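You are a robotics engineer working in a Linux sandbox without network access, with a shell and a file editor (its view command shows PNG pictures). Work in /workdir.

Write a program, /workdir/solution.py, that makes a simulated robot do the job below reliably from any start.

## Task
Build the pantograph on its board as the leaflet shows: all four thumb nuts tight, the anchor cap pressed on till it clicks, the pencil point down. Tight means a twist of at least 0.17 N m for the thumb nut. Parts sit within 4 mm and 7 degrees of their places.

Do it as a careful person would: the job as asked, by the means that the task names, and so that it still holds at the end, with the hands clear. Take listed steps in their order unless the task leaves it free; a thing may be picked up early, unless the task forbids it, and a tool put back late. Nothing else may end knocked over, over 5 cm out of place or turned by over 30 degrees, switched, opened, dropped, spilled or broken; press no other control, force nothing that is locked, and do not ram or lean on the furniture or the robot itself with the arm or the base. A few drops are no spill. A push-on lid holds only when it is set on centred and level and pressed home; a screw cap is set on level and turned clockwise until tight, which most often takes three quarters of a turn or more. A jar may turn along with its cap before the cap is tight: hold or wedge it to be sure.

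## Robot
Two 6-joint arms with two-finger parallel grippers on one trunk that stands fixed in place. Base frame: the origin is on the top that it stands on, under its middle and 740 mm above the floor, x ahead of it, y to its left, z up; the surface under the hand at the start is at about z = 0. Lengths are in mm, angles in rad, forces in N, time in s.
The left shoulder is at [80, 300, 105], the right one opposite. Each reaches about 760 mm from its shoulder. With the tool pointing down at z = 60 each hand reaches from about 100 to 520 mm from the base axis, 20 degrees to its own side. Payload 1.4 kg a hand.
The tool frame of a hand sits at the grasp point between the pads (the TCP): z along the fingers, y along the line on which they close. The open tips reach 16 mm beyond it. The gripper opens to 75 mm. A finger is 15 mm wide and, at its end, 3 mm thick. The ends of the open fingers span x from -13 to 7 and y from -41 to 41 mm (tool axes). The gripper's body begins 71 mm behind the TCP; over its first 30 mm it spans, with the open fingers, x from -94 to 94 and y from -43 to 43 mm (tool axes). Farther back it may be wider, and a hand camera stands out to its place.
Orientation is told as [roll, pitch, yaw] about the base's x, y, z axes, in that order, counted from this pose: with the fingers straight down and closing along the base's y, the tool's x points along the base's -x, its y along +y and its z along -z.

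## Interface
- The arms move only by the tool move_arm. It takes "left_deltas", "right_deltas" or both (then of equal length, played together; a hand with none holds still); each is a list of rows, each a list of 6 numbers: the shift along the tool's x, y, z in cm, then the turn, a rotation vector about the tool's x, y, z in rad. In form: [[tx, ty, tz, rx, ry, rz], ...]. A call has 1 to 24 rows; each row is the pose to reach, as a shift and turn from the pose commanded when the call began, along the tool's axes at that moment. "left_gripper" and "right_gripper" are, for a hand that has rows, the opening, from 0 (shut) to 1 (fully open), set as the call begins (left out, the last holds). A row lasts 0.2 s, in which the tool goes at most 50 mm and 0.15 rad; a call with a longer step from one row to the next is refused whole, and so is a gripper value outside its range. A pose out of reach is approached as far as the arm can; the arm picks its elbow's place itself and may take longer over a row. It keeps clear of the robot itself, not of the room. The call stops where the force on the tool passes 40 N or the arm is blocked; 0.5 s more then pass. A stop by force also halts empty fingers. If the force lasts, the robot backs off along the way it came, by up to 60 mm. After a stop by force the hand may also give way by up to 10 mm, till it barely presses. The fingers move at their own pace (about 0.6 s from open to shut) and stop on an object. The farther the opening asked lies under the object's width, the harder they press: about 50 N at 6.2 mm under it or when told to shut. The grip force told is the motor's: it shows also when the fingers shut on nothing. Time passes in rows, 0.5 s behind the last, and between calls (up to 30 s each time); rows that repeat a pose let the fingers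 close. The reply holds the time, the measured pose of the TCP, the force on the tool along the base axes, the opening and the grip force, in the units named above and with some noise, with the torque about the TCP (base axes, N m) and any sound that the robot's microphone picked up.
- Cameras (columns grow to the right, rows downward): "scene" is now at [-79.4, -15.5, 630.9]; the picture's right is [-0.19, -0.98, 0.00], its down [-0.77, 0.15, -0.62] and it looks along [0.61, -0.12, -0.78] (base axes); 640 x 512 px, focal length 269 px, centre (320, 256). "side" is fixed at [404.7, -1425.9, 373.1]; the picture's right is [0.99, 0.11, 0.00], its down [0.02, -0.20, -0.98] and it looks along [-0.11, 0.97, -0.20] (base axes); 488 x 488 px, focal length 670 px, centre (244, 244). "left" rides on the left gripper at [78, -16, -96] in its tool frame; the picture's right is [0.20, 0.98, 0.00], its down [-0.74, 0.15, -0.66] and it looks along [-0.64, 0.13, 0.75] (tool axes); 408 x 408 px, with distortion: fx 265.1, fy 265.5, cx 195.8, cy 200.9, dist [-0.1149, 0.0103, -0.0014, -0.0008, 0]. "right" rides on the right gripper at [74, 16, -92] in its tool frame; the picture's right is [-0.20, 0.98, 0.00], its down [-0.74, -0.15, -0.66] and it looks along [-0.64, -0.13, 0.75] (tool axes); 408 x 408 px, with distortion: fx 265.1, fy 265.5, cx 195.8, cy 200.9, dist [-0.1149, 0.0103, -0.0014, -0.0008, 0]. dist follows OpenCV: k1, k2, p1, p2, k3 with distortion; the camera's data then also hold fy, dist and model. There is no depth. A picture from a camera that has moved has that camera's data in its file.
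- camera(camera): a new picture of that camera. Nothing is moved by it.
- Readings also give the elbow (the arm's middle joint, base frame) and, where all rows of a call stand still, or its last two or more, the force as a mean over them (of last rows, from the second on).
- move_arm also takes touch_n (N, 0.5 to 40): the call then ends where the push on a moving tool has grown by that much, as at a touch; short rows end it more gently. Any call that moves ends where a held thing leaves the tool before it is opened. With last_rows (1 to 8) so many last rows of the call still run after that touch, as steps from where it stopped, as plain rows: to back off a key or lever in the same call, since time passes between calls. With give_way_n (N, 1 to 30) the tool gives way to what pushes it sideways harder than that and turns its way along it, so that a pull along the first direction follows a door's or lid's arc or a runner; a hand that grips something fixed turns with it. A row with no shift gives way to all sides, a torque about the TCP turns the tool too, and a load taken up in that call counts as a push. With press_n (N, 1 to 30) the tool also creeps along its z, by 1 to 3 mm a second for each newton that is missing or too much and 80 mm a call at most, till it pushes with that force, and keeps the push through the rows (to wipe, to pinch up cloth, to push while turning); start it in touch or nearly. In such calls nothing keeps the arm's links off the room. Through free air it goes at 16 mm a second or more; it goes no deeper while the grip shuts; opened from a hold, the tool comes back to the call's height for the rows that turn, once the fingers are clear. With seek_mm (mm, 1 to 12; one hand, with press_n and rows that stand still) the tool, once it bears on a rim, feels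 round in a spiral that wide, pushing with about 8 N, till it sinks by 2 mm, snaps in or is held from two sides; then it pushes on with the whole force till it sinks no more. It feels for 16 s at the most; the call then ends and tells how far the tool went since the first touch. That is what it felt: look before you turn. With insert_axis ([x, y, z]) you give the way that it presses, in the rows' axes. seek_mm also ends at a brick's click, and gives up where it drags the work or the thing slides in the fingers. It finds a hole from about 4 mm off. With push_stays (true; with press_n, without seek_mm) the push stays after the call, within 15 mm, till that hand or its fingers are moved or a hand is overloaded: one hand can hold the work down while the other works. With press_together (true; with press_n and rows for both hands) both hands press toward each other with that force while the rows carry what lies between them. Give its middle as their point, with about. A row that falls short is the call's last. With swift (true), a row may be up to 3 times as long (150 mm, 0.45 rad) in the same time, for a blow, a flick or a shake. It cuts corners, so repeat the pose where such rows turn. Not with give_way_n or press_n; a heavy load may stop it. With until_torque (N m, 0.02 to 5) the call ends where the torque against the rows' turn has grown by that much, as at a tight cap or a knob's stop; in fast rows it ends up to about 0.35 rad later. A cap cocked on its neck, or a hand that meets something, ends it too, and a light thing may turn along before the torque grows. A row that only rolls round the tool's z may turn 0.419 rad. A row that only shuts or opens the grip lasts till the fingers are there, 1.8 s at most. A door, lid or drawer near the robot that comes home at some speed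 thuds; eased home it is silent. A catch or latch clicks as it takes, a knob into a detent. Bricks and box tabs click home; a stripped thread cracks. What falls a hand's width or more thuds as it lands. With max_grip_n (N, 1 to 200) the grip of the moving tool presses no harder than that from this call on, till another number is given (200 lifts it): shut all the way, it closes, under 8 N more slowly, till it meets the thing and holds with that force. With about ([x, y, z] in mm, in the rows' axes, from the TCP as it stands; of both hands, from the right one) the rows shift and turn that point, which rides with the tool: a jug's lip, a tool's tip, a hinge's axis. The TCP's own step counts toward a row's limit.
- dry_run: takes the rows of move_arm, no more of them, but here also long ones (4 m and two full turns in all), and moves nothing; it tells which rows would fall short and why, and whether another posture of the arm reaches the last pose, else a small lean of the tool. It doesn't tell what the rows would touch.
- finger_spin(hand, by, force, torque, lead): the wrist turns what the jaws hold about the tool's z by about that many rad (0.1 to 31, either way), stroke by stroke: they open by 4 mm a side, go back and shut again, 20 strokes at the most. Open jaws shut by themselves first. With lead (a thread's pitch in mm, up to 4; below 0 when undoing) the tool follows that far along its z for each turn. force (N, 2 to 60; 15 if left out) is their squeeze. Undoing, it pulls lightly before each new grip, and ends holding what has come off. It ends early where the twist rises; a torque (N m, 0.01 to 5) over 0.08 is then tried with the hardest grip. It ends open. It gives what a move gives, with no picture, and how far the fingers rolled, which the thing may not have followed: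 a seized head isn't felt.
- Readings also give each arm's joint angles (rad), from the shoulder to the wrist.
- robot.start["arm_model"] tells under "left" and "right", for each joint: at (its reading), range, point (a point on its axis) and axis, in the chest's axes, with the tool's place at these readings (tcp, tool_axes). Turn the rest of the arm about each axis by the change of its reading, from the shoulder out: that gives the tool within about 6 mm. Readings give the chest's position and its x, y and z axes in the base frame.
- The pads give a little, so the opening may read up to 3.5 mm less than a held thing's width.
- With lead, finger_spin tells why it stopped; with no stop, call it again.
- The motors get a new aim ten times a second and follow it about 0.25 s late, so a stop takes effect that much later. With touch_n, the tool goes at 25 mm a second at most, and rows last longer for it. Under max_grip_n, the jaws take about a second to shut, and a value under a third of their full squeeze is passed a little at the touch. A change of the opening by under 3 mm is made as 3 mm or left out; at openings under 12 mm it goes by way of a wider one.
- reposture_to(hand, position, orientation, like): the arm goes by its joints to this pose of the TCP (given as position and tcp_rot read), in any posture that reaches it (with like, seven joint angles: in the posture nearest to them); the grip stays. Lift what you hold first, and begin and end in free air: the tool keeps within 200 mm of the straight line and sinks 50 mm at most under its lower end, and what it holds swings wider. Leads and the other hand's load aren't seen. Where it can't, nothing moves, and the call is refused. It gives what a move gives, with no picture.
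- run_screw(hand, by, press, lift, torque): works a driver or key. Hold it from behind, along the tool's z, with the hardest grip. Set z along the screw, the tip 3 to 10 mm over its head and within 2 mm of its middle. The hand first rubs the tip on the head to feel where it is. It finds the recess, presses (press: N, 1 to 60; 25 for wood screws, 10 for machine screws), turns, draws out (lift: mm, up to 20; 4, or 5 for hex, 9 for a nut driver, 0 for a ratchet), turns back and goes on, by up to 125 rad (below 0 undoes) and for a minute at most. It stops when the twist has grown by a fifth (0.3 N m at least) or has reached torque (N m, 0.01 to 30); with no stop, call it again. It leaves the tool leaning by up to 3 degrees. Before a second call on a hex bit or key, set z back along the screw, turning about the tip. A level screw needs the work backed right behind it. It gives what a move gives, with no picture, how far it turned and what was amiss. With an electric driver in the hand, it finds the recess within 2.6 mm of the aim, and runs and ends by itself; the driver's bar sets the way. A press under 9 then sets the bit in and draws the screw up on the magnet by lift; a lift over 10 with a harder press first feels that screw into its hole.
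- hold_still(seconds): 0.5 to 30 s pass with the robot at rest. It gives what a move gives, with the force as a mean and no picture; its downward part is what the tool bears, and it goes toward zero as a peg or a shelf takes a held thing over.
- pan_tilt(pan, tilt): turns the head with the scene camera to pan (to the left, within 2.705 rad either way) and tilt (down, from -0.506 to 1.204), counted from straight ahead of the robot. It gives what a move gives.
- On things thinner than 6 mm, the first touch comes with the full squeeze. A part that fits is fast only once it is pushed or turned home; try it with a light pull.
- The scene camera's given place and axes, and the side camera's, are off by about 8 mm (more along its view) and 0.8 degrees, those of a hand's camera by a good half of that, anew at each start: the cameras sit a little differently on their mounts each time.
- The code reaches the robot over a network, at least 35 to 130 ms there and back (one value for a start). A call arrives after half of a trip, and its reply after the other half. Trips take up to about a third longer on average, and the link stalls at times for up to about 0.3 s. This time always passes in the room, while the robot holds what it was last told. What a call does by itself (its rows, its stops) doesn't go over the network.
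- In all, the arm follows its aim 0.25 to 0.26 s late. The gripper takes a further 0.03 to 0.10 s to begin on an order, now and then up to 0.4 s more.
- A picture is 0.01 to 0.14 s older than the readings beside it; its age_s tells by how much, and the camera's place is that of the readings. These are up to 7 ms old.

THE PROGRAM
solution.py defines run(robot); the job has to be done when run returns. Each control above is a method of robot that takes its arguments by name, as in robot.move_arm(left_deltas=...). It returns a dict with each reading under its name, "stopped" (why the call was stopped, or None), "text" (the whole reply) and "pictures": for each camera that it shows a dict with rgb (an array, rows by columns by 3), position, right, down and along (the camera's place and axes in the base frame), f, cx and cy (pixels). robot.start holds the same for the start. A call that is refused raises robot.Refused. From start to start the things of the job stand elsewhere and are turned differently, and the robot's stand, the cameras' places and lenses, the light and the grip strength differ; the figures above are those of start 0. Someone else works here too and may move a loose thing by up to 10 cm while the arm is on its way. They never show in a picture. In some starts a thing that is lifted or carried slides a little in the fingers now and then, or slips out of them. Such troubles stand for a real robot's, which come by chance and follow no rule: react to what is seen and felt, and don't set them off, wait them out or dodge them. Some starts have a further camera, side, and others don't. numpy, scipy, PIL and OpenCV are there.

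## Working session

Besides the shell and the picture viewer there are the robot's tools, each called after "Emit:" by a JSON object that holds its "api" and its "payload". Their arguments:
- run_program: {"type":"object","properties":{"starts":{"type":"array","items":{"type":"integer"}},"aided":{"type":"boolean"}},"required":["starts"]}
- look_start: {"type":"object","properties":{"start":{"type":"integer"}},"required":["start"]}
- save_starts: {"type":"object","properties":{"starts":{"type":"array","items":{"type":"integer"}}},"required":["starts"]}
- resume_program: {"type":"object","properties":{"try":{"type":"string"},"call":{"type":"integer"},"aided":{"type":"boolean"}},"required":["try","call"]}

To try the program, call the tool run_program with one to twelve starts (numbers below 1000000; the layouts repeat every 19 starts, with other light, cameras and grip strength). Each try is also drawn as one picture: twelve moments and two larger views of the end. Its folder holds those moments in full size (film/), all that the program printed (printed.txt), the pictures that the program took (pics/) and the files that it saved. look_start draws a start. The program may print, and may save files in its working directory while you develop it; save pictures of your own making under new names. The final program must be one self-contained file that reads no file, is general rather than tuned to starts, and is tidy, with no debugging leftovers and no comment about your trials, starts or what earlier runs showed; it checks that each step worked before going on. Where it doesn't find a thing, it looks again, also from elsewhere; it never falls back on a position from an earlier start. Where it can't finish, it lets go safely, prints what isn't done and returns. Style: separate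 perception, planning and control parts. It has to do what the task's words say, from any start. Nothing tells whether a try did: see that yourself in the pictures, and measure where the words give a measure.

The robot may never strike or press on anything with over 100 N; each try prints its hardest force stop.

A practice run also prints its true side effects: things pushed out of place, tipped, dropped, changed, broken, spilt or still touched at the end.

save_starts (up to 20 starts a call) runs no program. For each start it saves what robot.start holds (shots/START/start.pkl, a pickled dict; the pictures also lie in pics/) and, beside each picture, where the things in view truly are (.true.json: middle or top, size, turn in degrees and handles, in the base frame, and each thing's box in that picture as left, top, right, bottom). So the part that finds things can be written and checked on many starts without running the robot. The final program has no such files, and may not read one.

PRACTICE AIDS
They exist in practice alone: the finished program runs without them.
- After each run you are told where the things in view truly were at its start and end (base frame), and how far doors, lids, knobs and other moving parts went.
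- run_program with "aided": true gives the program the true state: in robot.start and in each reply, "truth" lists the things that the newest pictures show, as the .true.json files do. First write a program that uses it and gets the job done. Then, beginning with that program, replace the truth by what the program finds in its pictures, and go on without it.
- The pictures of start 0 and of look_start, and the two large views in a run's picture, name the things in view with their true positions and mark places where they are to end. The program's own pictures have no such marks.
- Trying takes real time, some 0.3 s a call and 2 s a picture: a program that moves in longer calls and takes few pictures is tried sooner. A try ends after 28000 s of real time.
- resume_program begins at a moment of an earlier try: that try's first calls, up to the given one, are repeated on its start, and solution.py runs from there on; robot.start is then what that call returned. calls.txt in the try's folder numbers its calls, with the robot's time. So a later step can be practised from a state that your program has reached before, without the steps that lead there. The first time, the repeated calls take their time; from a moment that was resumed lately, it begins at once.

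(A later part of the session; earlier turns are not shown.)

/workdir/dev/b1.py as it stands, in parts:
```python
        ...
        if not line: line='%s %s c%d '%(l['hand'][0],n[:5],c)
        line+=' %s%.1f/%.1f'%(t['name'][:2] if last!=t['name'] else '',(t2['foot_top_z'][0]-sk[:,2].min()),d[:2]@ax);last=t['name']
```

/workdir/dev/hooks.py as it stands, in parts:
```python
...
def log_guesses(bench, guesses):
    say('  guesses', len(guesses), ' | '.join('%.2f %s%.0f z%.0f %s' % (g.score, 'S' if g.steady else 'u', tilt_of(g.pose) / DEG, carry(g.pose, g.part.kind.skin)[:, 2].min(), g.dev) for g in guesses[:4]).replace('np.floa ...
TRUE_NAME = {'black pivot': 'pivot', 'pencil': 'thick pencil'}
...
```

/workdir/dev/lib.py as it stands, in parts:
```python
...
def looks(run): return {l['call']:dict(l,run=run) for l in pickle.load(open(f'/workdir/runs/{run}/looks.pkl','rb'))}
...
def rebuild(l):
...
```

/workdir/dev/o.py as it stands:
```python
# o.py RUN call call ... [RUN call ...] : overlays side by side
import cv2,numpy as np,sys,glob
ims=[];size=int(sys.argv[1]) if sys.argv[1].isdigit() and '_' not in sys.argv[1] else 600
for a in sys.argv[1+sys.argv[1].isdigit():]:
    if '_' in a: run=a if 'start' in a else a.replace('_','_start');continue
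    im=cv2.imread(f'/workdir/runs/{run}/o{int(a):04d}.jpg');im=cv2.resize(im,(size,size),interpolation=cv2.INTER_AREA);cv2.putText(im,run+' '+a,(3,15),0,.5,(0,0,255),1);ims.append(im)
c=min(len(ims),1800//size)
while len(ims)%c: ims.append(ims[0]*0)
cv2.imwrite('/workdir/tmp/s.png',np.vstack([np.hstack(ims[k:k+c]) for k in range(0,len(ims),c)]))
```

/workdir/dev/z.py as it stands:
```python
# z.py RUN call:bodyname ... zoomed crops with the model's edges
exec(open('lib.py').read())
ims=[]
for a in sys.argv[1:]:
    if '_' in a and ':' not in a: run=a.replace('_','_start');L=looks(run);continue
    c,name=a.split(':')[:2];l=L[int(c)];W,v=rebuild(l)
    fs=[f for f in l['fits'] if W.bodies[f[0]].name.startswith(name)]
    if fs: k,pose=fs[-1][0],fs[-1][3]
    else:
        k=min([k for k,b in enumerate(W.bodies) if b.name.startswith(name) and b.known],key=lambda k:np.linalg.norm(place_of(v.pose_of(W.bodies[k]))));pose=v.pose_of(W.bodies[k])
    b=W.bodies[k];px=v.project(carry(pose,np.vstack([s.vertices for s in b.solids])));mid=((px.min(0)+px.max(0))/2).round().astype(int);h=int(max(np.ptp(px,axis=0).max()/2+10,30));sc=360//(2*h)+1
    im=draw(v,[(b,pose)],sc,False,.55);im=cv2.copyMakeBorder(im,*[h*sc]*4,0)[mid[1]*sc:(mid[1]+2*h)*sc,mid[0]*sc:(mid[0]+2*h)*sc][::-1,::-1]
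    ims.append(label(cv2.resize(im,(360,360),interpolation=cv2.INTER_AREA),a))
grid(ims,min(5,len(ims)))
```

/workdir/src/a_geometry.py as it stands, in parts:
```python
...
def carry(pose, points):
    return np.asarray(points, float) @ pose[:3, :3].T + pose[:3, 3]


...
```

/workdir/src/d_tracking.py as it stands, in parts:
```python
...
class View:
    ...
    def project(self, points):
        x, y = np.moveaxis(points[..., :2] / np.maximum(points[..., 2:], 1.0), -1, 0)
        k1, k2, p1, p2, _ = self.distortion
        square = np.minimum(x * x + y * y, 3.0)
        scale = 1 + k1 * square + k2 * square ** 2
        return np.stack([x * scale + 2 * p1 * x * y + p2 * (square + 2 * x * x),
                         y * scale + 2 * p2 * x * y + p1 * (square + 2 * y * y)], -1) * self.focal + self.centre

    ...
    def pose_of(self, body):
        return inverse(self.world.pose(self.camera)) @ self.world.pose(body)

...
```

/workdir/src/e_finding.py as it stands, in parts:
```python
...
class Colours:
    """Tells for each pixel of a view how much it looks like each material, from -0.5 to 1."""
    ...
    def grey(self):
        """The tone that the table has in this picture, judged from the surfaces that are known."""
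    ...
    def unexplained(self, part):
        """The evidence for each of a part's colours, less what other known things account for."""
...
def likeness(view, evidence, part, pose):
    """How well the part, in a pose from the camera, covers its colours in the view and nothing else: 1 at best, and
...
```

Emit:
{"api": "resume_program", "payload": {"try": "030_start5", "call": 349, "aided": true}}

```text
start 5: the program ran to its end; ended at 988 s after 203 calls; force stops 0; side effects: none; picture: runs/031_start5/film.png
truly, at the start (base frame, mm): pantograph board middle [376.0, 142.0, 23.0], turned -91.0 degrees; pivot middle [380.0, -101.0, 34.0], turned -90.0 degrees; pivot middle [497.0, -220.0, 21.0], turned -39.0 degrees; pivot middle [339.0, -315.0, 21.0], turned 30.0 degrees; tracer pivot middle [380.0, -269.0, 34.0], turned -90.0 degrees; plain long bar middle [420.0, 475.0, 30.0], turned -92.0 degrees; socket bar middle [364.0, 477.0, 37.0], turned -92.0 degrees; short bar middle [308.0, 479.0, 30.0], turned -92.0 degrees; short bar middle [252.0, 480.0, 30.0], turned -92.0 degrees; thick pencil middle [451.0, -214.0, 44.0], turned -90.0 degrees; thumb nut middle [283.0, -89.0, 25.0], turned -32.0 degrees; thumb nut middle [388.0, -179.0, 25.0], turned -95.0 degrees; thumb nut middle [443.0, -90.0, 25.0], turned -146.0 degrees; thumb nut middle [483.0, -273.0, 25.0], turned -147.0 degrees; anchor cap middle [317.0, -205.0, 27.0], turned 39.0 degrees; bar board middle [336.0, 478.0, 13.0], turned -92.0 degrees
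truly, at the end (base frame, mm): pantograph board middle [376.0, 142.0, 23.0], turned -91.0 degrees; pivot middle [448.0, 141.0, 32.0], turned -31.0 degrees; pivot middle [380.0, 75.0, 32.0], turned -151.0 degrees; pivot middle [382.0, 209.0, 32.0], turned -157.0 degrees; tracer pivot middle [314.0, 143.0, 32.0], turned -91.0 degrees; plain long bar middle [383.0, 209.0, 33.0], turned 134.0 degrees; socket bar middle [380.0, 76.0, 48.0], turned -136.0 degrees; short bar middle [347.0, 109.0, 33.0], turned 134.0 degrees; short bar middle [348.0, 177.0, 41.0], turned -136.0 degrees; thick pencil middle [451.0, -214.0, 44.0], turned -90.0 degrees; thumb nut middle [283.0, -89.0, 25.0], turned -32.0 degrees; thumb nut middle [388.0, -179.0, 25.0], turned -95.0 degrees; thumb nut middle [382.0, 209.0, 52.0], turned -85.0 degrees; thumb nut middle [483.0, -273.0, 25.0], turned -147.0 degrees; anchor cap middle [317.0, -205.0, 27.0], turned 39.0 degrees; leaflet middle [602.0, 77.0, 133.0], turned -90.0 degrees
988 DONE the thumb nut on the left pivot 0
```

```bash
cd /workdir/dev; ./lg 031_5 590 1000 'look' 200
```

```text
 605.8 c354 guesses 12 0.97 S0 z18 [((0.92), 0.9)] | 0.96 u1 z21 [((0.98), 0.93)] | 0.96 u2 z21 [((0.98), 0.93)] | 0.96 u1 z21 [((0.98), 0.93)]
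 612.8 c356 guesses 12 0.96 S0 z18 [((0.92), 0.9), ((0.86), 0.9)] | 0.93 u1 z18 [((0.98), 0.93), ((0.9), 0.91)] | 0.93 u2 z18 [((0.94), 0.93), ((0.94), 0.9)] | 0.92 u1 z18 [((0.98), 0.93), ((0.88), 0.
 612.8 c356 ADOPTED thumb nut true-est [0.5 0.3] low 18.0/18.1 tilt 0/0
 612.8 c356 PLAN thumb nut cost 7.3 take 2.0 direct 7.3 left final grip [-6. 0. 20.11] lean -30 q [-0.78 0.82 -0.52 -0.79 -0.01 -0. ] [-0.41 0.23 0.23 -0.5 0.49 1.37]
 635.4 c363 MOVED pantograph board [-0.07 5.38 0.29 2.05 -2.8 3.51]
 646.5 c373 before grip true-est [ 0.1 -0.4] low 18.0/17.8 tilt 0/0
 648.9 c375 gripped 22.3 59.6
 648.9 c375 in hand [-0.05 -0.72 -0.78 18.76 2.28 6.05]
 651.0 c377 grip check [ -0.72 0.06 -0.18 -4.06 -15.22 7.23] true-est [ 0.6 -0.5] low 33.0/32.9 tilt 1/1
 657.9 c380 grip check [ -0.53 0.04 0.15 8.31 -9.85 -13.54] true-est [1.7 0.9] low 70.0/69.0 tilt 1/1
 660.4 c382 line up [ -0.65 1.54 3.09 -1.88 -13.67 -0.04]
 662.2 c383 line up [ 1.49 0.42 3.28 -2.28 -13.44 -0.03]
 663.4 c384 line up [ 1.28 0.01 0.59 -4.16 -11.6 -0.13]
 664.6 c386 line up [-0.7 0.78 0.39 -0.28 -5.31 -0.14]
 666.1 c388 line up [ 0.68 -0.27 0.44 -4.33 -10.68 -0.13]
 667.6 c390 line up [-0.72 0.2 0.4 -2.59 -5.52 -0.13]
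 669.2 c392 line up [-0.74 0.21 0.44 -2.74 -5.9 -0.13]
 670.8 c394 line up [-0.36 0.14 0.46 -2.89 -7.72 -0.13]
 672.8 c396 sunk [ 0.28 0.21 4.02 19.67 1.5 0. ] true-est [ 1.1 -0.1] low 51.0/49.3 tilt 1/1
 680.6 c398 twist 165 of 165 0.14 False T [0.07, -0.04, 0.07] F [-5.6, -0.9, -0.1] 22.3
 683.8 c401 SEATED thumb nut [ -0.65 -0.04 4.06 4.98 -11.16 -0. ] true-est [ 0.2 -0.6] low 50.0/49.4 tilt 0/1
 683.8 c401 CHECKPOINT 401 cpu 8
 683.8 c401 STROKE left 195.0 [-0.14 0.34 0.08 -0.38 -0.02 1.15]
 704.7 c413 gripped 23.5 59.9
 712.8 c415 twist 176 of 195 0.14 False T [0.02, -0.05, 0.08] F [3.4, -2.2, 2.9] 23.5
 714.3 c417 nut [-0.4 0.38 3.41 -1.35 5.36 0. ] true-est [-0.2 -0.1] low 50.0/48.8 tilt 0/0
 731.2 c426 gripped 23.7 59.4
 738.9 c428 twist 176 of 195 0.14 False T [0.0, 0.06, 0.08] F [4.4, -0.3, 3.0] 23.7
 740.0 c430 nut [-0.23 0.46 2.72 1. 5.1 0. ] true-est [-0.2 0.1] low 49.0/48.1 tilt 0/0
 753.2 c436 gripped 23.7 59.8
 760.5 c438 twist 176 of 195 0.14 False T [-0.04, 0.04, 0.1] F [3.6, -2.2, 2.6] 23.7
 761.5 c440 nut [-0.32 0.44 2.23 2.38 7.05 0. ] true-est [-0.2 0. ] low 49.0/47.6 tilt 0/0
 775.7 c447 gripped 23.0 60.3
 784.2 c449 twist 176 of 195 0.14 False T [0.02, 0.11, 0.05] F [4.6, -1.1, 3.4] 22.1
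 785.2 c451 nut [-0.28 0.44 1.91 2.17 8.47 -0. ] true-est [-0.2 0.1] low 49.0/47.3 tilt 0/0
 798.1 c457 gripped 22.3 60.1
 805.8 c459 twist 175 of 195 0.14 False T [-0.07, -0.03, 0.06] F [3.0, -1.5, 3.2] 22.3
 806.8 c461 nut [-0.31 0.49 1.33 1.8 9.21 0. ] true-est [-0.2 0.1] low 48.0/46.7 tilt 0/1
 821.2 c468 gripped 22.3 59.9
 828.9 c470 twist 176 of 195 0.14 False T [0.04, 0.05, 0.09] F [5.2, -1.4, 3.0] 22.3
 829.9 c472 nut [-0.34 0.4 0.73 0.25 10.67 0. ] true-est [-0.2 0. ] low 48.0/46.1 tilt 0/1
 845.5 c480 gripped 22.3 59.7
 853.6 c482 twist 176 of 195 0.14 False T [0.01, 0.09, 0.1] F [4.3, -2.0, 3.3] 22.3
 854.7 c484 nut [-0.26 0.3 0.41 -0.73 10.13 -0. ] true-est [-0.1 0.1] low 47.0/45.8 tilt 0/1
 868.8 c491 gripped 23.0 59.7
 876.1 c493 twist 176 of 195 0.14 False T [0.0, 0.01, 0.05] F [4.7, -2.0, 3.2] 23.0
 877.2 c495 nut [-0.33 0.33 -0.2 -1.37 10.41 -0. ] true-est [-0.1 0. ] low 47.0/45.2 tilt 0/1
 891.7 c502 gripped 23.5 59.4
 899.0 c504 twist 176 of 195 0.14 False T [-0.06, -0.03, 0.07] F [3.2, -1.4, 2.6] 23.5
 900.0 c506 nut [-0.28 0.39 -0.78 -1.13 12.18 -0. ] true-est [-0.2 0.1] low 46.0/44.6 tilt 0/1
 914.1 c513 gripped 23.7 60.6
 921.0 c515 twist 176 of 195 0.14 False T [0.04, 0.08, 0.07] F [3.8, -1.4, 3.7] 23.7
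 922.1 c517 nut [-0.25 0.37 -1.15 -1.14 13.79 0. ] true-est [-0.1 0.1] low 46.0/44.3 tilt 0/1
 935.0 c523 gripped 23.7 60.6
 942.2 c525 twist 176 of 195 0.14 False T [-0.06, -0.04, 0.05] F [4.1, -1.9, 3.6] 23.7
 943.3 c527 nut [-0.25 0.39 -1.54 -2.16 15.33 0. ] true-est [-0.2 0.2] low 45.0/43.9 tilt 0/1
 956.4 c533 gripped 23.5 60.4
 964.6 c535 STOPPED eft joints allow a turn about the tool's z of: [1.222, -2.967]
 964.6 c535 twist 119 of 195 0.14 True T [-0.06, -0.08, -0.33] F [-1.2, 0.8, 0.4] 22.1
 966.7 c538 nut [-0.24 0.48 -1.89 -1.54 17.44 0. ] true-est [-0.2 0.2] low 45.0/43.5 tilt 0/1
 982.1 c547 gripped 23.7 60.2
 983.3 c548 STOPPED eft joints allow a turn about the tool's z of: [3.316, -0.873]
 983.3 c548 twist 2 of 195 0.035 True T [-0.08, -0.17, -0.11] F [0.9, 0.5, 1.5] 23.7
 985.4 c551 nut [-0.14 0.47 -1.64 -1.33 27.33 -0. ] true-est [-0.2 0.4] low 45.0/43.7 tilt 0/2
 987.9 c552 DONE the thumb nut on the left pivot 0
 987.9 c552 CHECKPOINT 552 cpu 18
 987.9 c552 CHECKPOINT 552 cpu 18
```

```bash
cd /workdir/dev; grep STOPPED ../runs/031_start5/log.txt | cut -c1-500; sed -n '530,552p' ../runs/031_start5/calls.txt; cat > n1.py <<'E'
exec(open('lib.py').read())
run=sys.argv[1].replace('_','_start');L=looks(run)
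for c,l in L.items():
    if c<int(sys.argv[2]) or c>int(sys.argv[3]): continue
    tr=l['truth'] or []
    print(c,[(t['name'][:5],t['centre'][:2],t['foot_top_z'],t['yaw'],t['tilt']) for t in tr if t['name'] in('thumb nut',) and t['foot_top_z'][0]>35], [(t['centre'][:2],t['yaw']) for t in tr if t['name']=='pantograph board'])
E
python n1.py 031_5 500 552; cat ../exp/e7.py | head -80
```

```text
 964.6 c535 STOPPED eft joints allow a turn about the tool's z of: [1.222, -2.967]
 983.3 c548 STOPPED eft joints allow a turn about the tool's z of: [3.316, -0.873]
530 952.4 s camera
531 954.1 s move_arm
532 955.4 s move_arm
533 956.4 s move_arm
534 962.8 s move_arm
535 964.6 s move_arm
536 965.5 s reposture_to
537 966.7 s move_arm
538 966.8 s camera
539 970.9 s move_arm
540 974.3 s move_arm
541 974.4 s camera
542 976.1 s move_arm
543 977.4 s move_arm
544 978.6 s move_arm
545 979.8 s move_arm
546 981.0 s move_arm
547 982.1 s move_arm
548 983.3 s move_arm
549 984.2 s reposture_to
550 985.4 s move_arm
551 985.5 s camera
552 987.9 s move_arm
506 [('thumb', [382.0, 209.0], [46.0, 60.0], 12.0, 0)] [([376.0, 142.0], -91.0)]
509 [('thumb', [382.0, 209.0], [46.0, 60.0], 12.0, 0)] [([376.0, 142.0], -91.0)]
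517 [('thumb', [382.0, 209.0], [46.0, 60.0], -163.0, 0)] [([376.0, 142.0], -91.0)]
520 [('thumb', [382.0, 209.0], [46.0, 60.0], -163.0, 0)] [([376.0, 142.0], -91.0)]
527 [('thumb', [382.0, 209.0], [45.0, 59.0], 23.0, 0)] [([376.0, 142.0], -91.0)]
530 [('thumb', [382.0, 209.0], [45.0, 59.0], 23.0, 0)] [([376.0, 142.0], -91.0)]
538 [('thumb', [382.0, 209.0], [45.0, 59.0], -83.0, 0)] [([376.0, 142.0], -91.0)]
541 [('thumb', [382.0, 209.0], [45.0, 59.0], -83.0, 0)] [([376.0, 142.0], -91.0)]
551 [('thumb', [382.0, 209.0], [45.0, 59.0], -85.0, 0)] [([376.0, 142.0], -91.0)]
def yaws(): 
    return [(t['name'][:6], t['yaw'], t['tilt']) for t in DEV['truth'] if t['name'] in ('tracer pivot', 'pantograph board') or (t['name'] == 'thumb nut' and t['centre'][2] > 45) or t['name'] == 'short bar']
def run(robot):
    robot = Counting(robot); bench = restore(robot, '/workdir/runs/024_start0/state445.pkl'); hand = bench.hands[1]; part = [p for p in bench.parts if 'nut' in p.name and p.parent is bench.board][0]; site = 'tracer'; W = bench.world
    try:
        hand.set_width(0, max_grip_n=200); centre = place_of(bench.pose(part)); tool = hand.tool; done = 0
        for angle in [-100] + [-6] * 18:
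            path = arc(hand, about(centre, done * DEG) @ tool, centre, angle * DEG, 0); done += angle
            aims = hand.leading(path); hand.send(aims + aims[-1:])
            r = hand.reply; T = r['right_torque'][2]; bench.look(hand)
            tell(done, 'Tz %.2f' % T, 'lag %.0f' % ((hand.aim - hand.joints)[5] * 1e3), 'F', np.array(r['right_contact_force']), [y[1] for y in yaws()], r['text'].split('head pan')[1][25:].strip())
            if T > 0.75: break
    finally:
        checkpoint(bench)
```

```bash
cd /workdir/dev; ./lg 030_3 0 60 'zzz' 170 | grep -E 'found|look' | head -50; grep -n 'c18[0-9]\|c19[0-9]\|c20[0-9]' ../runs/030_start3/log.txt | sed 's/np.float64//g; s/array//g; s/  */ /g' | cut -c1-230 | head -60
```

```text
 18.1 c9 found pencil 0.30 (([ 365.6 , -194.49, 4. ]), (2.7213825715218644e-05))
 18.1 c9 found socket bar 0.68 (([326.51, 528.08, 26. ]), (0.0))
 18.1 c9 found plain long bar 0.73 (([214.94, 572.71, 26. ]), (0.0))
 18.1 c9 found short bar 0.80 (([271.97, 530.56, 26. ]), (0.0))
 18.1 c9 found short bar 0.67 (([383.54, 505.77, 26. ]), (0.0))
 18.1 c9 found tracer pivot 0.76 (([ 287.03, -241.28, 12.9 ]), (0.0))
 18.1 c9 found black pivot 0.28 (([ 294.57, -185.98, 12.9 ]), (0.0))
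 18.1 c9 found black pivot 0.18 (([307.13, -75.39, 12.9 ]), (0.0))
 18.1 c9 found black pivot 0.09 (([333.76, 650.61, 17.9 ]), (0.0))
 18.1 c9 found thumb nut 0.90 (([ 253.57, -171.8 , 18. ]), (0.0))
 18.1 c9 found thumb nut 0.88 (([241.12, -47.31, 18. ]), (0.0))
 18.1 c9 found thumb nut 0.87 (([ 348.17, -278.85, 18. ]), (0.0))
 18.1 c9 found thumb nut 0.61 (([ 204.92, -279.43, 0. ]), (0.0))
 18.1 c9 found anchor cap 0.82 (([ 253.91, -289.92, 0. ]), (0.0))
 18.1 c9 look 9 s: board 118 q0.96 d12.1/42; bar_board 88 q0.65 d14.4/49; pivot_board 112 q0.77 d8.7/24; leaflet 97 q0.98 d12.9/20; leaflet 97 q0.98 d12.9/20; leaflet 97 
 26.3 c11 found pencil 0.30 (([ 361.42, -194.99, 4. ]), (3.4711962818642393e-05))
 26.3 c11 found black pivot -0.15 (([ 410.93, -227.8 , -0.1 ]), (0.0))
 26.3 c11 look 11 s: board 136 q0.99 d1.4/1; bar_board 22 q0.77 d0.5/1; pivot_board 102 q0.84 d0.9/2
 29.6 c13 found black pivot 0.08 (([336.23, 650.68, 17.9 ]), (0.0))
 29.6 c13 look 13 s: board 144 q0.99 d0.1/1; !bar_board 64 q0.53 d0.8/2; pivot_board 81 q0.83 d0.2/0; bar_board 64 q0.73 d9.5/42
 35.7 c15 look 15 l: finger 75 q0.88 d4.8/5; finger 78 q0.87 d2.4/11; board 147 q0.99 d6.7/48
 35.7 c15 found black pivot 0.00 False
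 41.0 c17 look 17 l: finger 75 q0.89 d0.2/2; finger 77 q0.87 d0.2/3; board 160 q0.99 d1.7/6
 41.0 c17 found black pivot 0.00 False
 56.0 c22 look 22 r: finger 75 q0.83 d3.4/7; finger 77 q0.87 d4.0/5; pivot_board 82 q0.98 d4.3/68
 56.0 c22 found black pivot 0.74 (([ 410.37, -220.09, -0.1 ]), (0.0))
154: 352.2 c181 look 181 r: board 126 q0.99 d0.8/1; black_pivot 28 q0.85 d0.2/1; black_pivot 18 q0.80 d0.2/4; tracer_pivot 20 q0.69 d0.6/36
155: 352.2 c181 SEATED tracer pivot [ -0.46 0.19 -0.01 3.16 -3.35 -26.53] true-est [-0.1 -0.2] low 11.0/11.1 tilt 0/0
156: 352.2 c181 CHECKPOINT 181 cpu 41
157: 352.2 c181 DONE the pivot in the tracer pocket 0
158: 352.2 c181 CHECKPOINT 181 cpu 41
159: 369.7 c187 look 187 l: bar_board 49 q0.98 d5.2/11
160: 373.1 c189 look 189 l: bar_board 50 q0.98 d2.8/3
161: 373.1 c189 guesses 2 0.10 S0 z26 [((0.0), 0.08)] | 0.03 u1 z25 [((0.05), 0.02)]
162: 379.1 c191 look 191 l: bar_board 51 q0.77 d2.7/5; board 13 q0.93 d1.9/1
163: 379.1 c191 guesses 2 0.09 S0 z26 [((0.0), 0.08), ((0.18), -0.12)] | -0.02 u5 z17 [((0.05), 0.02), ((0.02), -0.19)]
164: 384.6 c194 found pencil 0.30 (([ 365.6 , -183.53, 3.98]), (0.00659978267045274))
165: 384.6 c194 found plain long bar 0.08 (([366.15, 540.5 , 26. ]), (0.0))
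166: 384.6 c194 look 194 s: board 145 q0.97 d0.5/0; bar_board 69 q0.57 d0.7/2; pivot_board 99 q0.85 d0.2/1
167: 388.7 c196 found pencil 0.30 (([ 365.39, -183.49, 3.98]), (0.006589581864253726))
168: 388.7 c196 found plain long bar 0.00 False
169: 388.7 c196 look 196 s: board 132 q0.99 d0.1/0; bar_board 22 q0.74 d0.9/1; pivot_board 98 q0.86 d0.1/0
170: 393.2 c198 found plain long bar 0.00 False
171: 393.2 c198 look 198 s: board 143 q0.99 d0.1/1; !bar_board 68 q0.52 d0.2/0; pivot_board 79 q0.84 d0.2/0; bar_board 68 q0.64 d11.1/5
172: 398.8 c200 look 200 l: bar_board 48 q0.92 d3.4/5
173: 402.0 c202 look 202 l: bar_board 58 q0.77 d1.1/2
174: 402.0 c202 guesses 2 0.83 S0 z26 [((0.97), 0.57)] | 0.77 u2 z21 [((0.97), 0.58)]
175: 408.3 c204 look 204 l: bar_board 51 q0.98 d0.3/3
176: 408.3 c204 guesses 2 0.82 S0 z25 [((0.97), 0.57), ((0.85), 0.65)] | 0.76 u1 z24 [((0.97), 0.58), ((0.85), 0.65)]
177: 408.3 c204 ADOPTED plain long bar true-est [165.5 58. ] low 26.0/25.6 tilt 0/0
178: 408.3 c204 PLAN plain long bar cost 1.1 take 0.7 direct 1.1 left final grip [-18. 0. 14.] lean -0 q [ 0.99 -0. 0.59 -0.59 -0.01 0.68] [-0.25 -0.03 0.61 -0.58 -0.03 -0.45]
179: 411.1 c206 look 206 l: plain_long_bar 32 q0.85 d0.4/4; bar_board 50 q0.96 d0.4/0; plain_long_bar 40 q0.78 d0.7/10
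180: 413.2 c208 look 208 l: bar_board 35 q0.93 d0.9/2; plain_long_bar 39 q0.80 d0.5/7
```

```bash
cd /workdir/dev; python o.py 600 030_3 187 189 191 194 200 202
```

```text
(no output)
```

View /workdir/tmp/s.png

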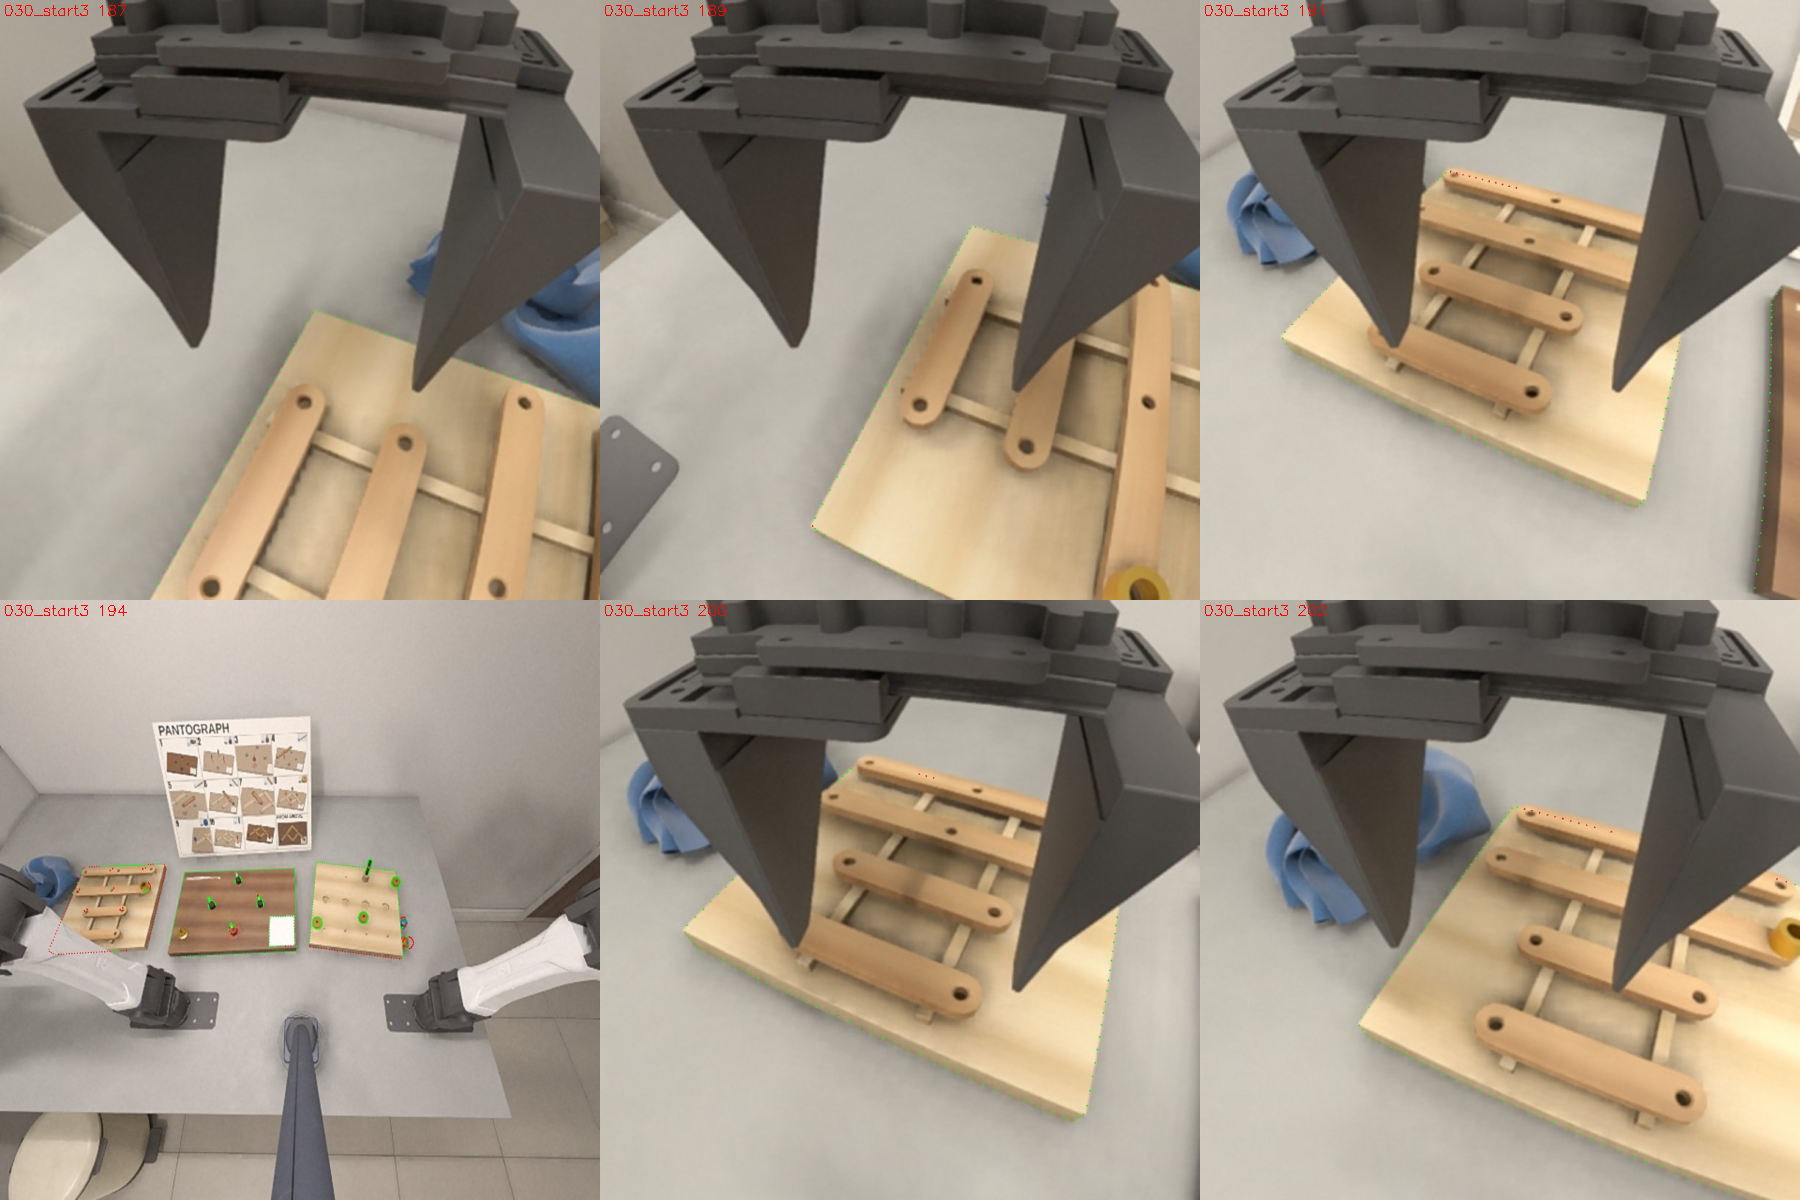

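```bash
cd /workdir/dev; ./lg 030_3 60 110 'found' 230; python z.py 030_3 36:black 38:black 42:black
```

```text
 61.4 c24 look 24 r: finger 78 q0.87 d0.2/4; finger 68 q0.84 d0.3/3; pivot_board 83 q0.98 d1.6/6; board 9 q0.90 d0.9/2
 61.4 c24 CHECKPOINT 24 cpu 13
 61.4 c24 known 
 63.9 c26 look 26 r: finger 79 q0.86 d0.2/2; finger 73 q0.81 d0.1/1; pivot_board 65 q0.95 d1.7/2
 63.9 c26 guesses 12 1.00 S0 z13 [((0.91), 0.86)] | 0.99 S0 z13 [((0.89), 0.86)] | 0.96 S0 z13 [((0.85), 0.83)] | 0.95 S0 z18 [((0.84), 0.82)]
 70.9 c28 look 28 r: finger 76 q0.87 d0.2/1; finger 75 q0.80 d0.1/1; pivot_board 76 q0.91 d0.7/4
 70.9 c28 guesses 12 0.98 S0 z13 [((0.91), 0.86), ((0.83), 0.82)] | 0.97 S0 z13 [((0.89), 0.86), ((0.83), 0.82)] | 0.96 S0 z13 [((0.85), 0.83), ((0.85), 0.82)] | 0.95 S1 z14 [((0.83), 0.82), ((0.85), 0.83)]
 70.9 c28 ADOPTED black pivot true-est [-0.2 0.4] low 13.0/13.0 tilt 0/0
 70.9 c28 PLAN black pivot cost 4.7 take 3.0 direct 4.7 left final grip [ 3.21 1.85 37.23] lean 16 q [-1.27 0.89 -0.67 -0.35 0.25 -1.98] [-0.43 0.27 0.35 -0.34 0.14 -0.52]
 102.5 c36 look 36 l: black_pivot 32 q0.85 d0.1/14; finger 77 q0.90 d0.1/1; finger 53 q0.91 d0.1/2; pivot_board 46 q0.96 d2.6/5; black_pivot 31 q0.70 d0.9/5
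 104.8 c38 look 38 l: finger 77 q0.71 d0.1/2; finger 60 q0.97 d0.1/1; pivot_board 32 q0.94 d2.4/3; !black_pivot 31 q0.45 d0.5/17Traceback (most recent call last):
  File "/workdir/dev/z.py", line 6, in <module>
    c,name=a.split(':')[:2];l=L[int(c)];W,v=rebuild(l)
                              ~^^^^^^^^
KeyError: 42
```

View /workdir/tmp/s.png

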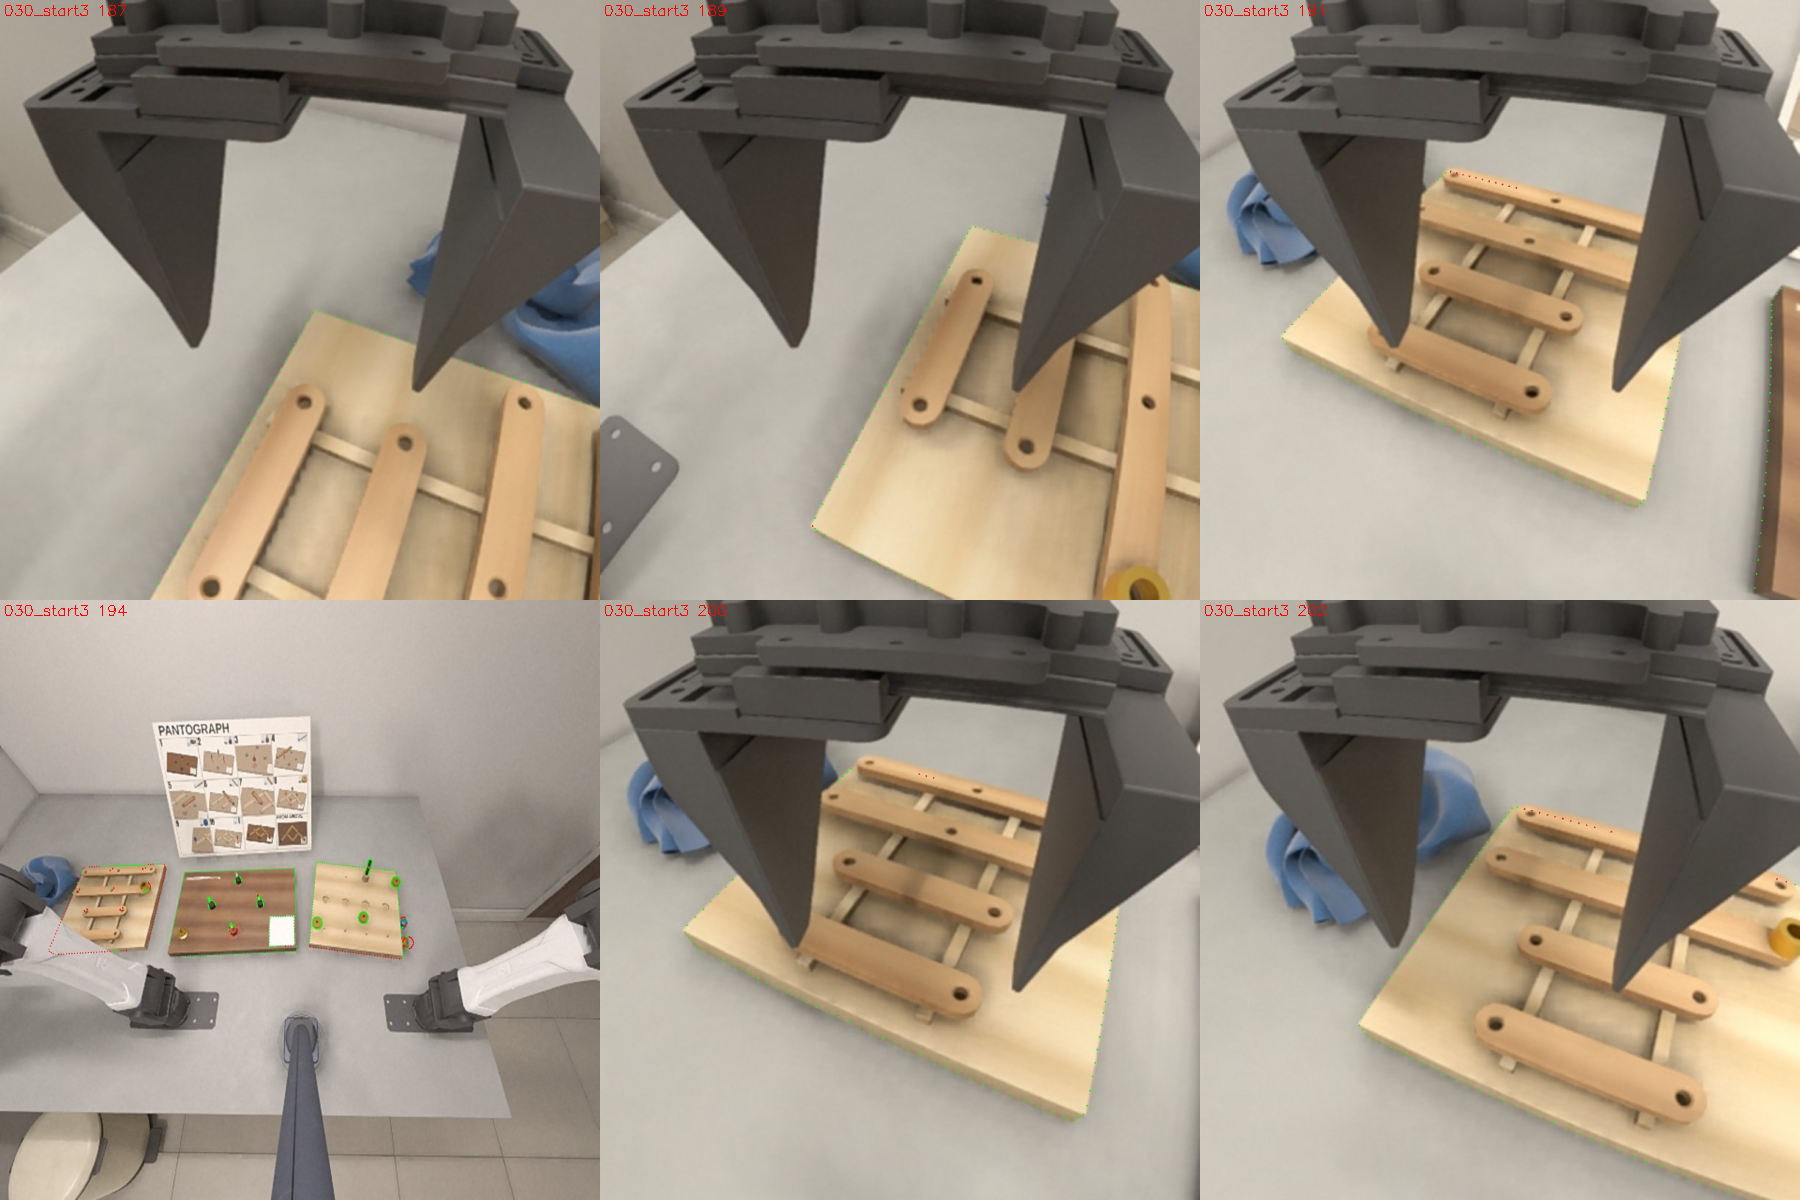

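```bash
cd /workdir/dev; ./lg 030_3 104 116 'found' 230; python z.py 030_3 36:black 38:black && python - <<'E'
exec(open('lib.py').read())
L=looks('030_start3')
for c in (36,38):
    l=L[c];W,v=rebuild(l);k=[f for f in l['fits'] if W.bodies[f[0]].name=='black pivot'][-1][0];b=W.bodies[k]
    C=Colours(v);ev=C.unexplained(b);print(c,likeness(v,ev,b,v.pose_of(b)),C.grey())
    px=v.project(carry(v.pose_of(b),(0,0,12))).round().astype(int);print((v.tones-C.grey())[px[1]-6:px[1]+7:3,px[0]].round(2), ev['black'][px[1]-6:px[1]+7:3,px[0]])
E
```

```text
 104.8 c38 look 38 l: finger 77 q0.71 d0.1/2; finger 60 q0.97 d0.1/1; pivot_board 32 q0.94 d2.4/3; !black_pivot 31 q0.45 d0.5/17
 110.1 c42 SETBACK the pivot in the left pocket the black pivot is no longer where it was
36 0.52623284 [5.32 0.03 0.07]
[[-0.87  0.01 -0.03]
 [-1.1   0.02 -0.02]
 [-1.43  0.13  0.11]
 [-0.27  0.04  0.04]
 [-0.25  0.04  0.04]] [-0.5  1.   1.  -0.5 -0.5]
38 0.42318597 [5.36 0.03 0.07]
[[-0.78  0.01 -0.04]
 [-0.82  0.01 -0.03]
 [-1.47  0.1   0.07]
 [-1.33  0.1   0.12]
 [-0.23  0.02  0.  ]] [-0.5 -0.5  1.   1.  -0.5]
```

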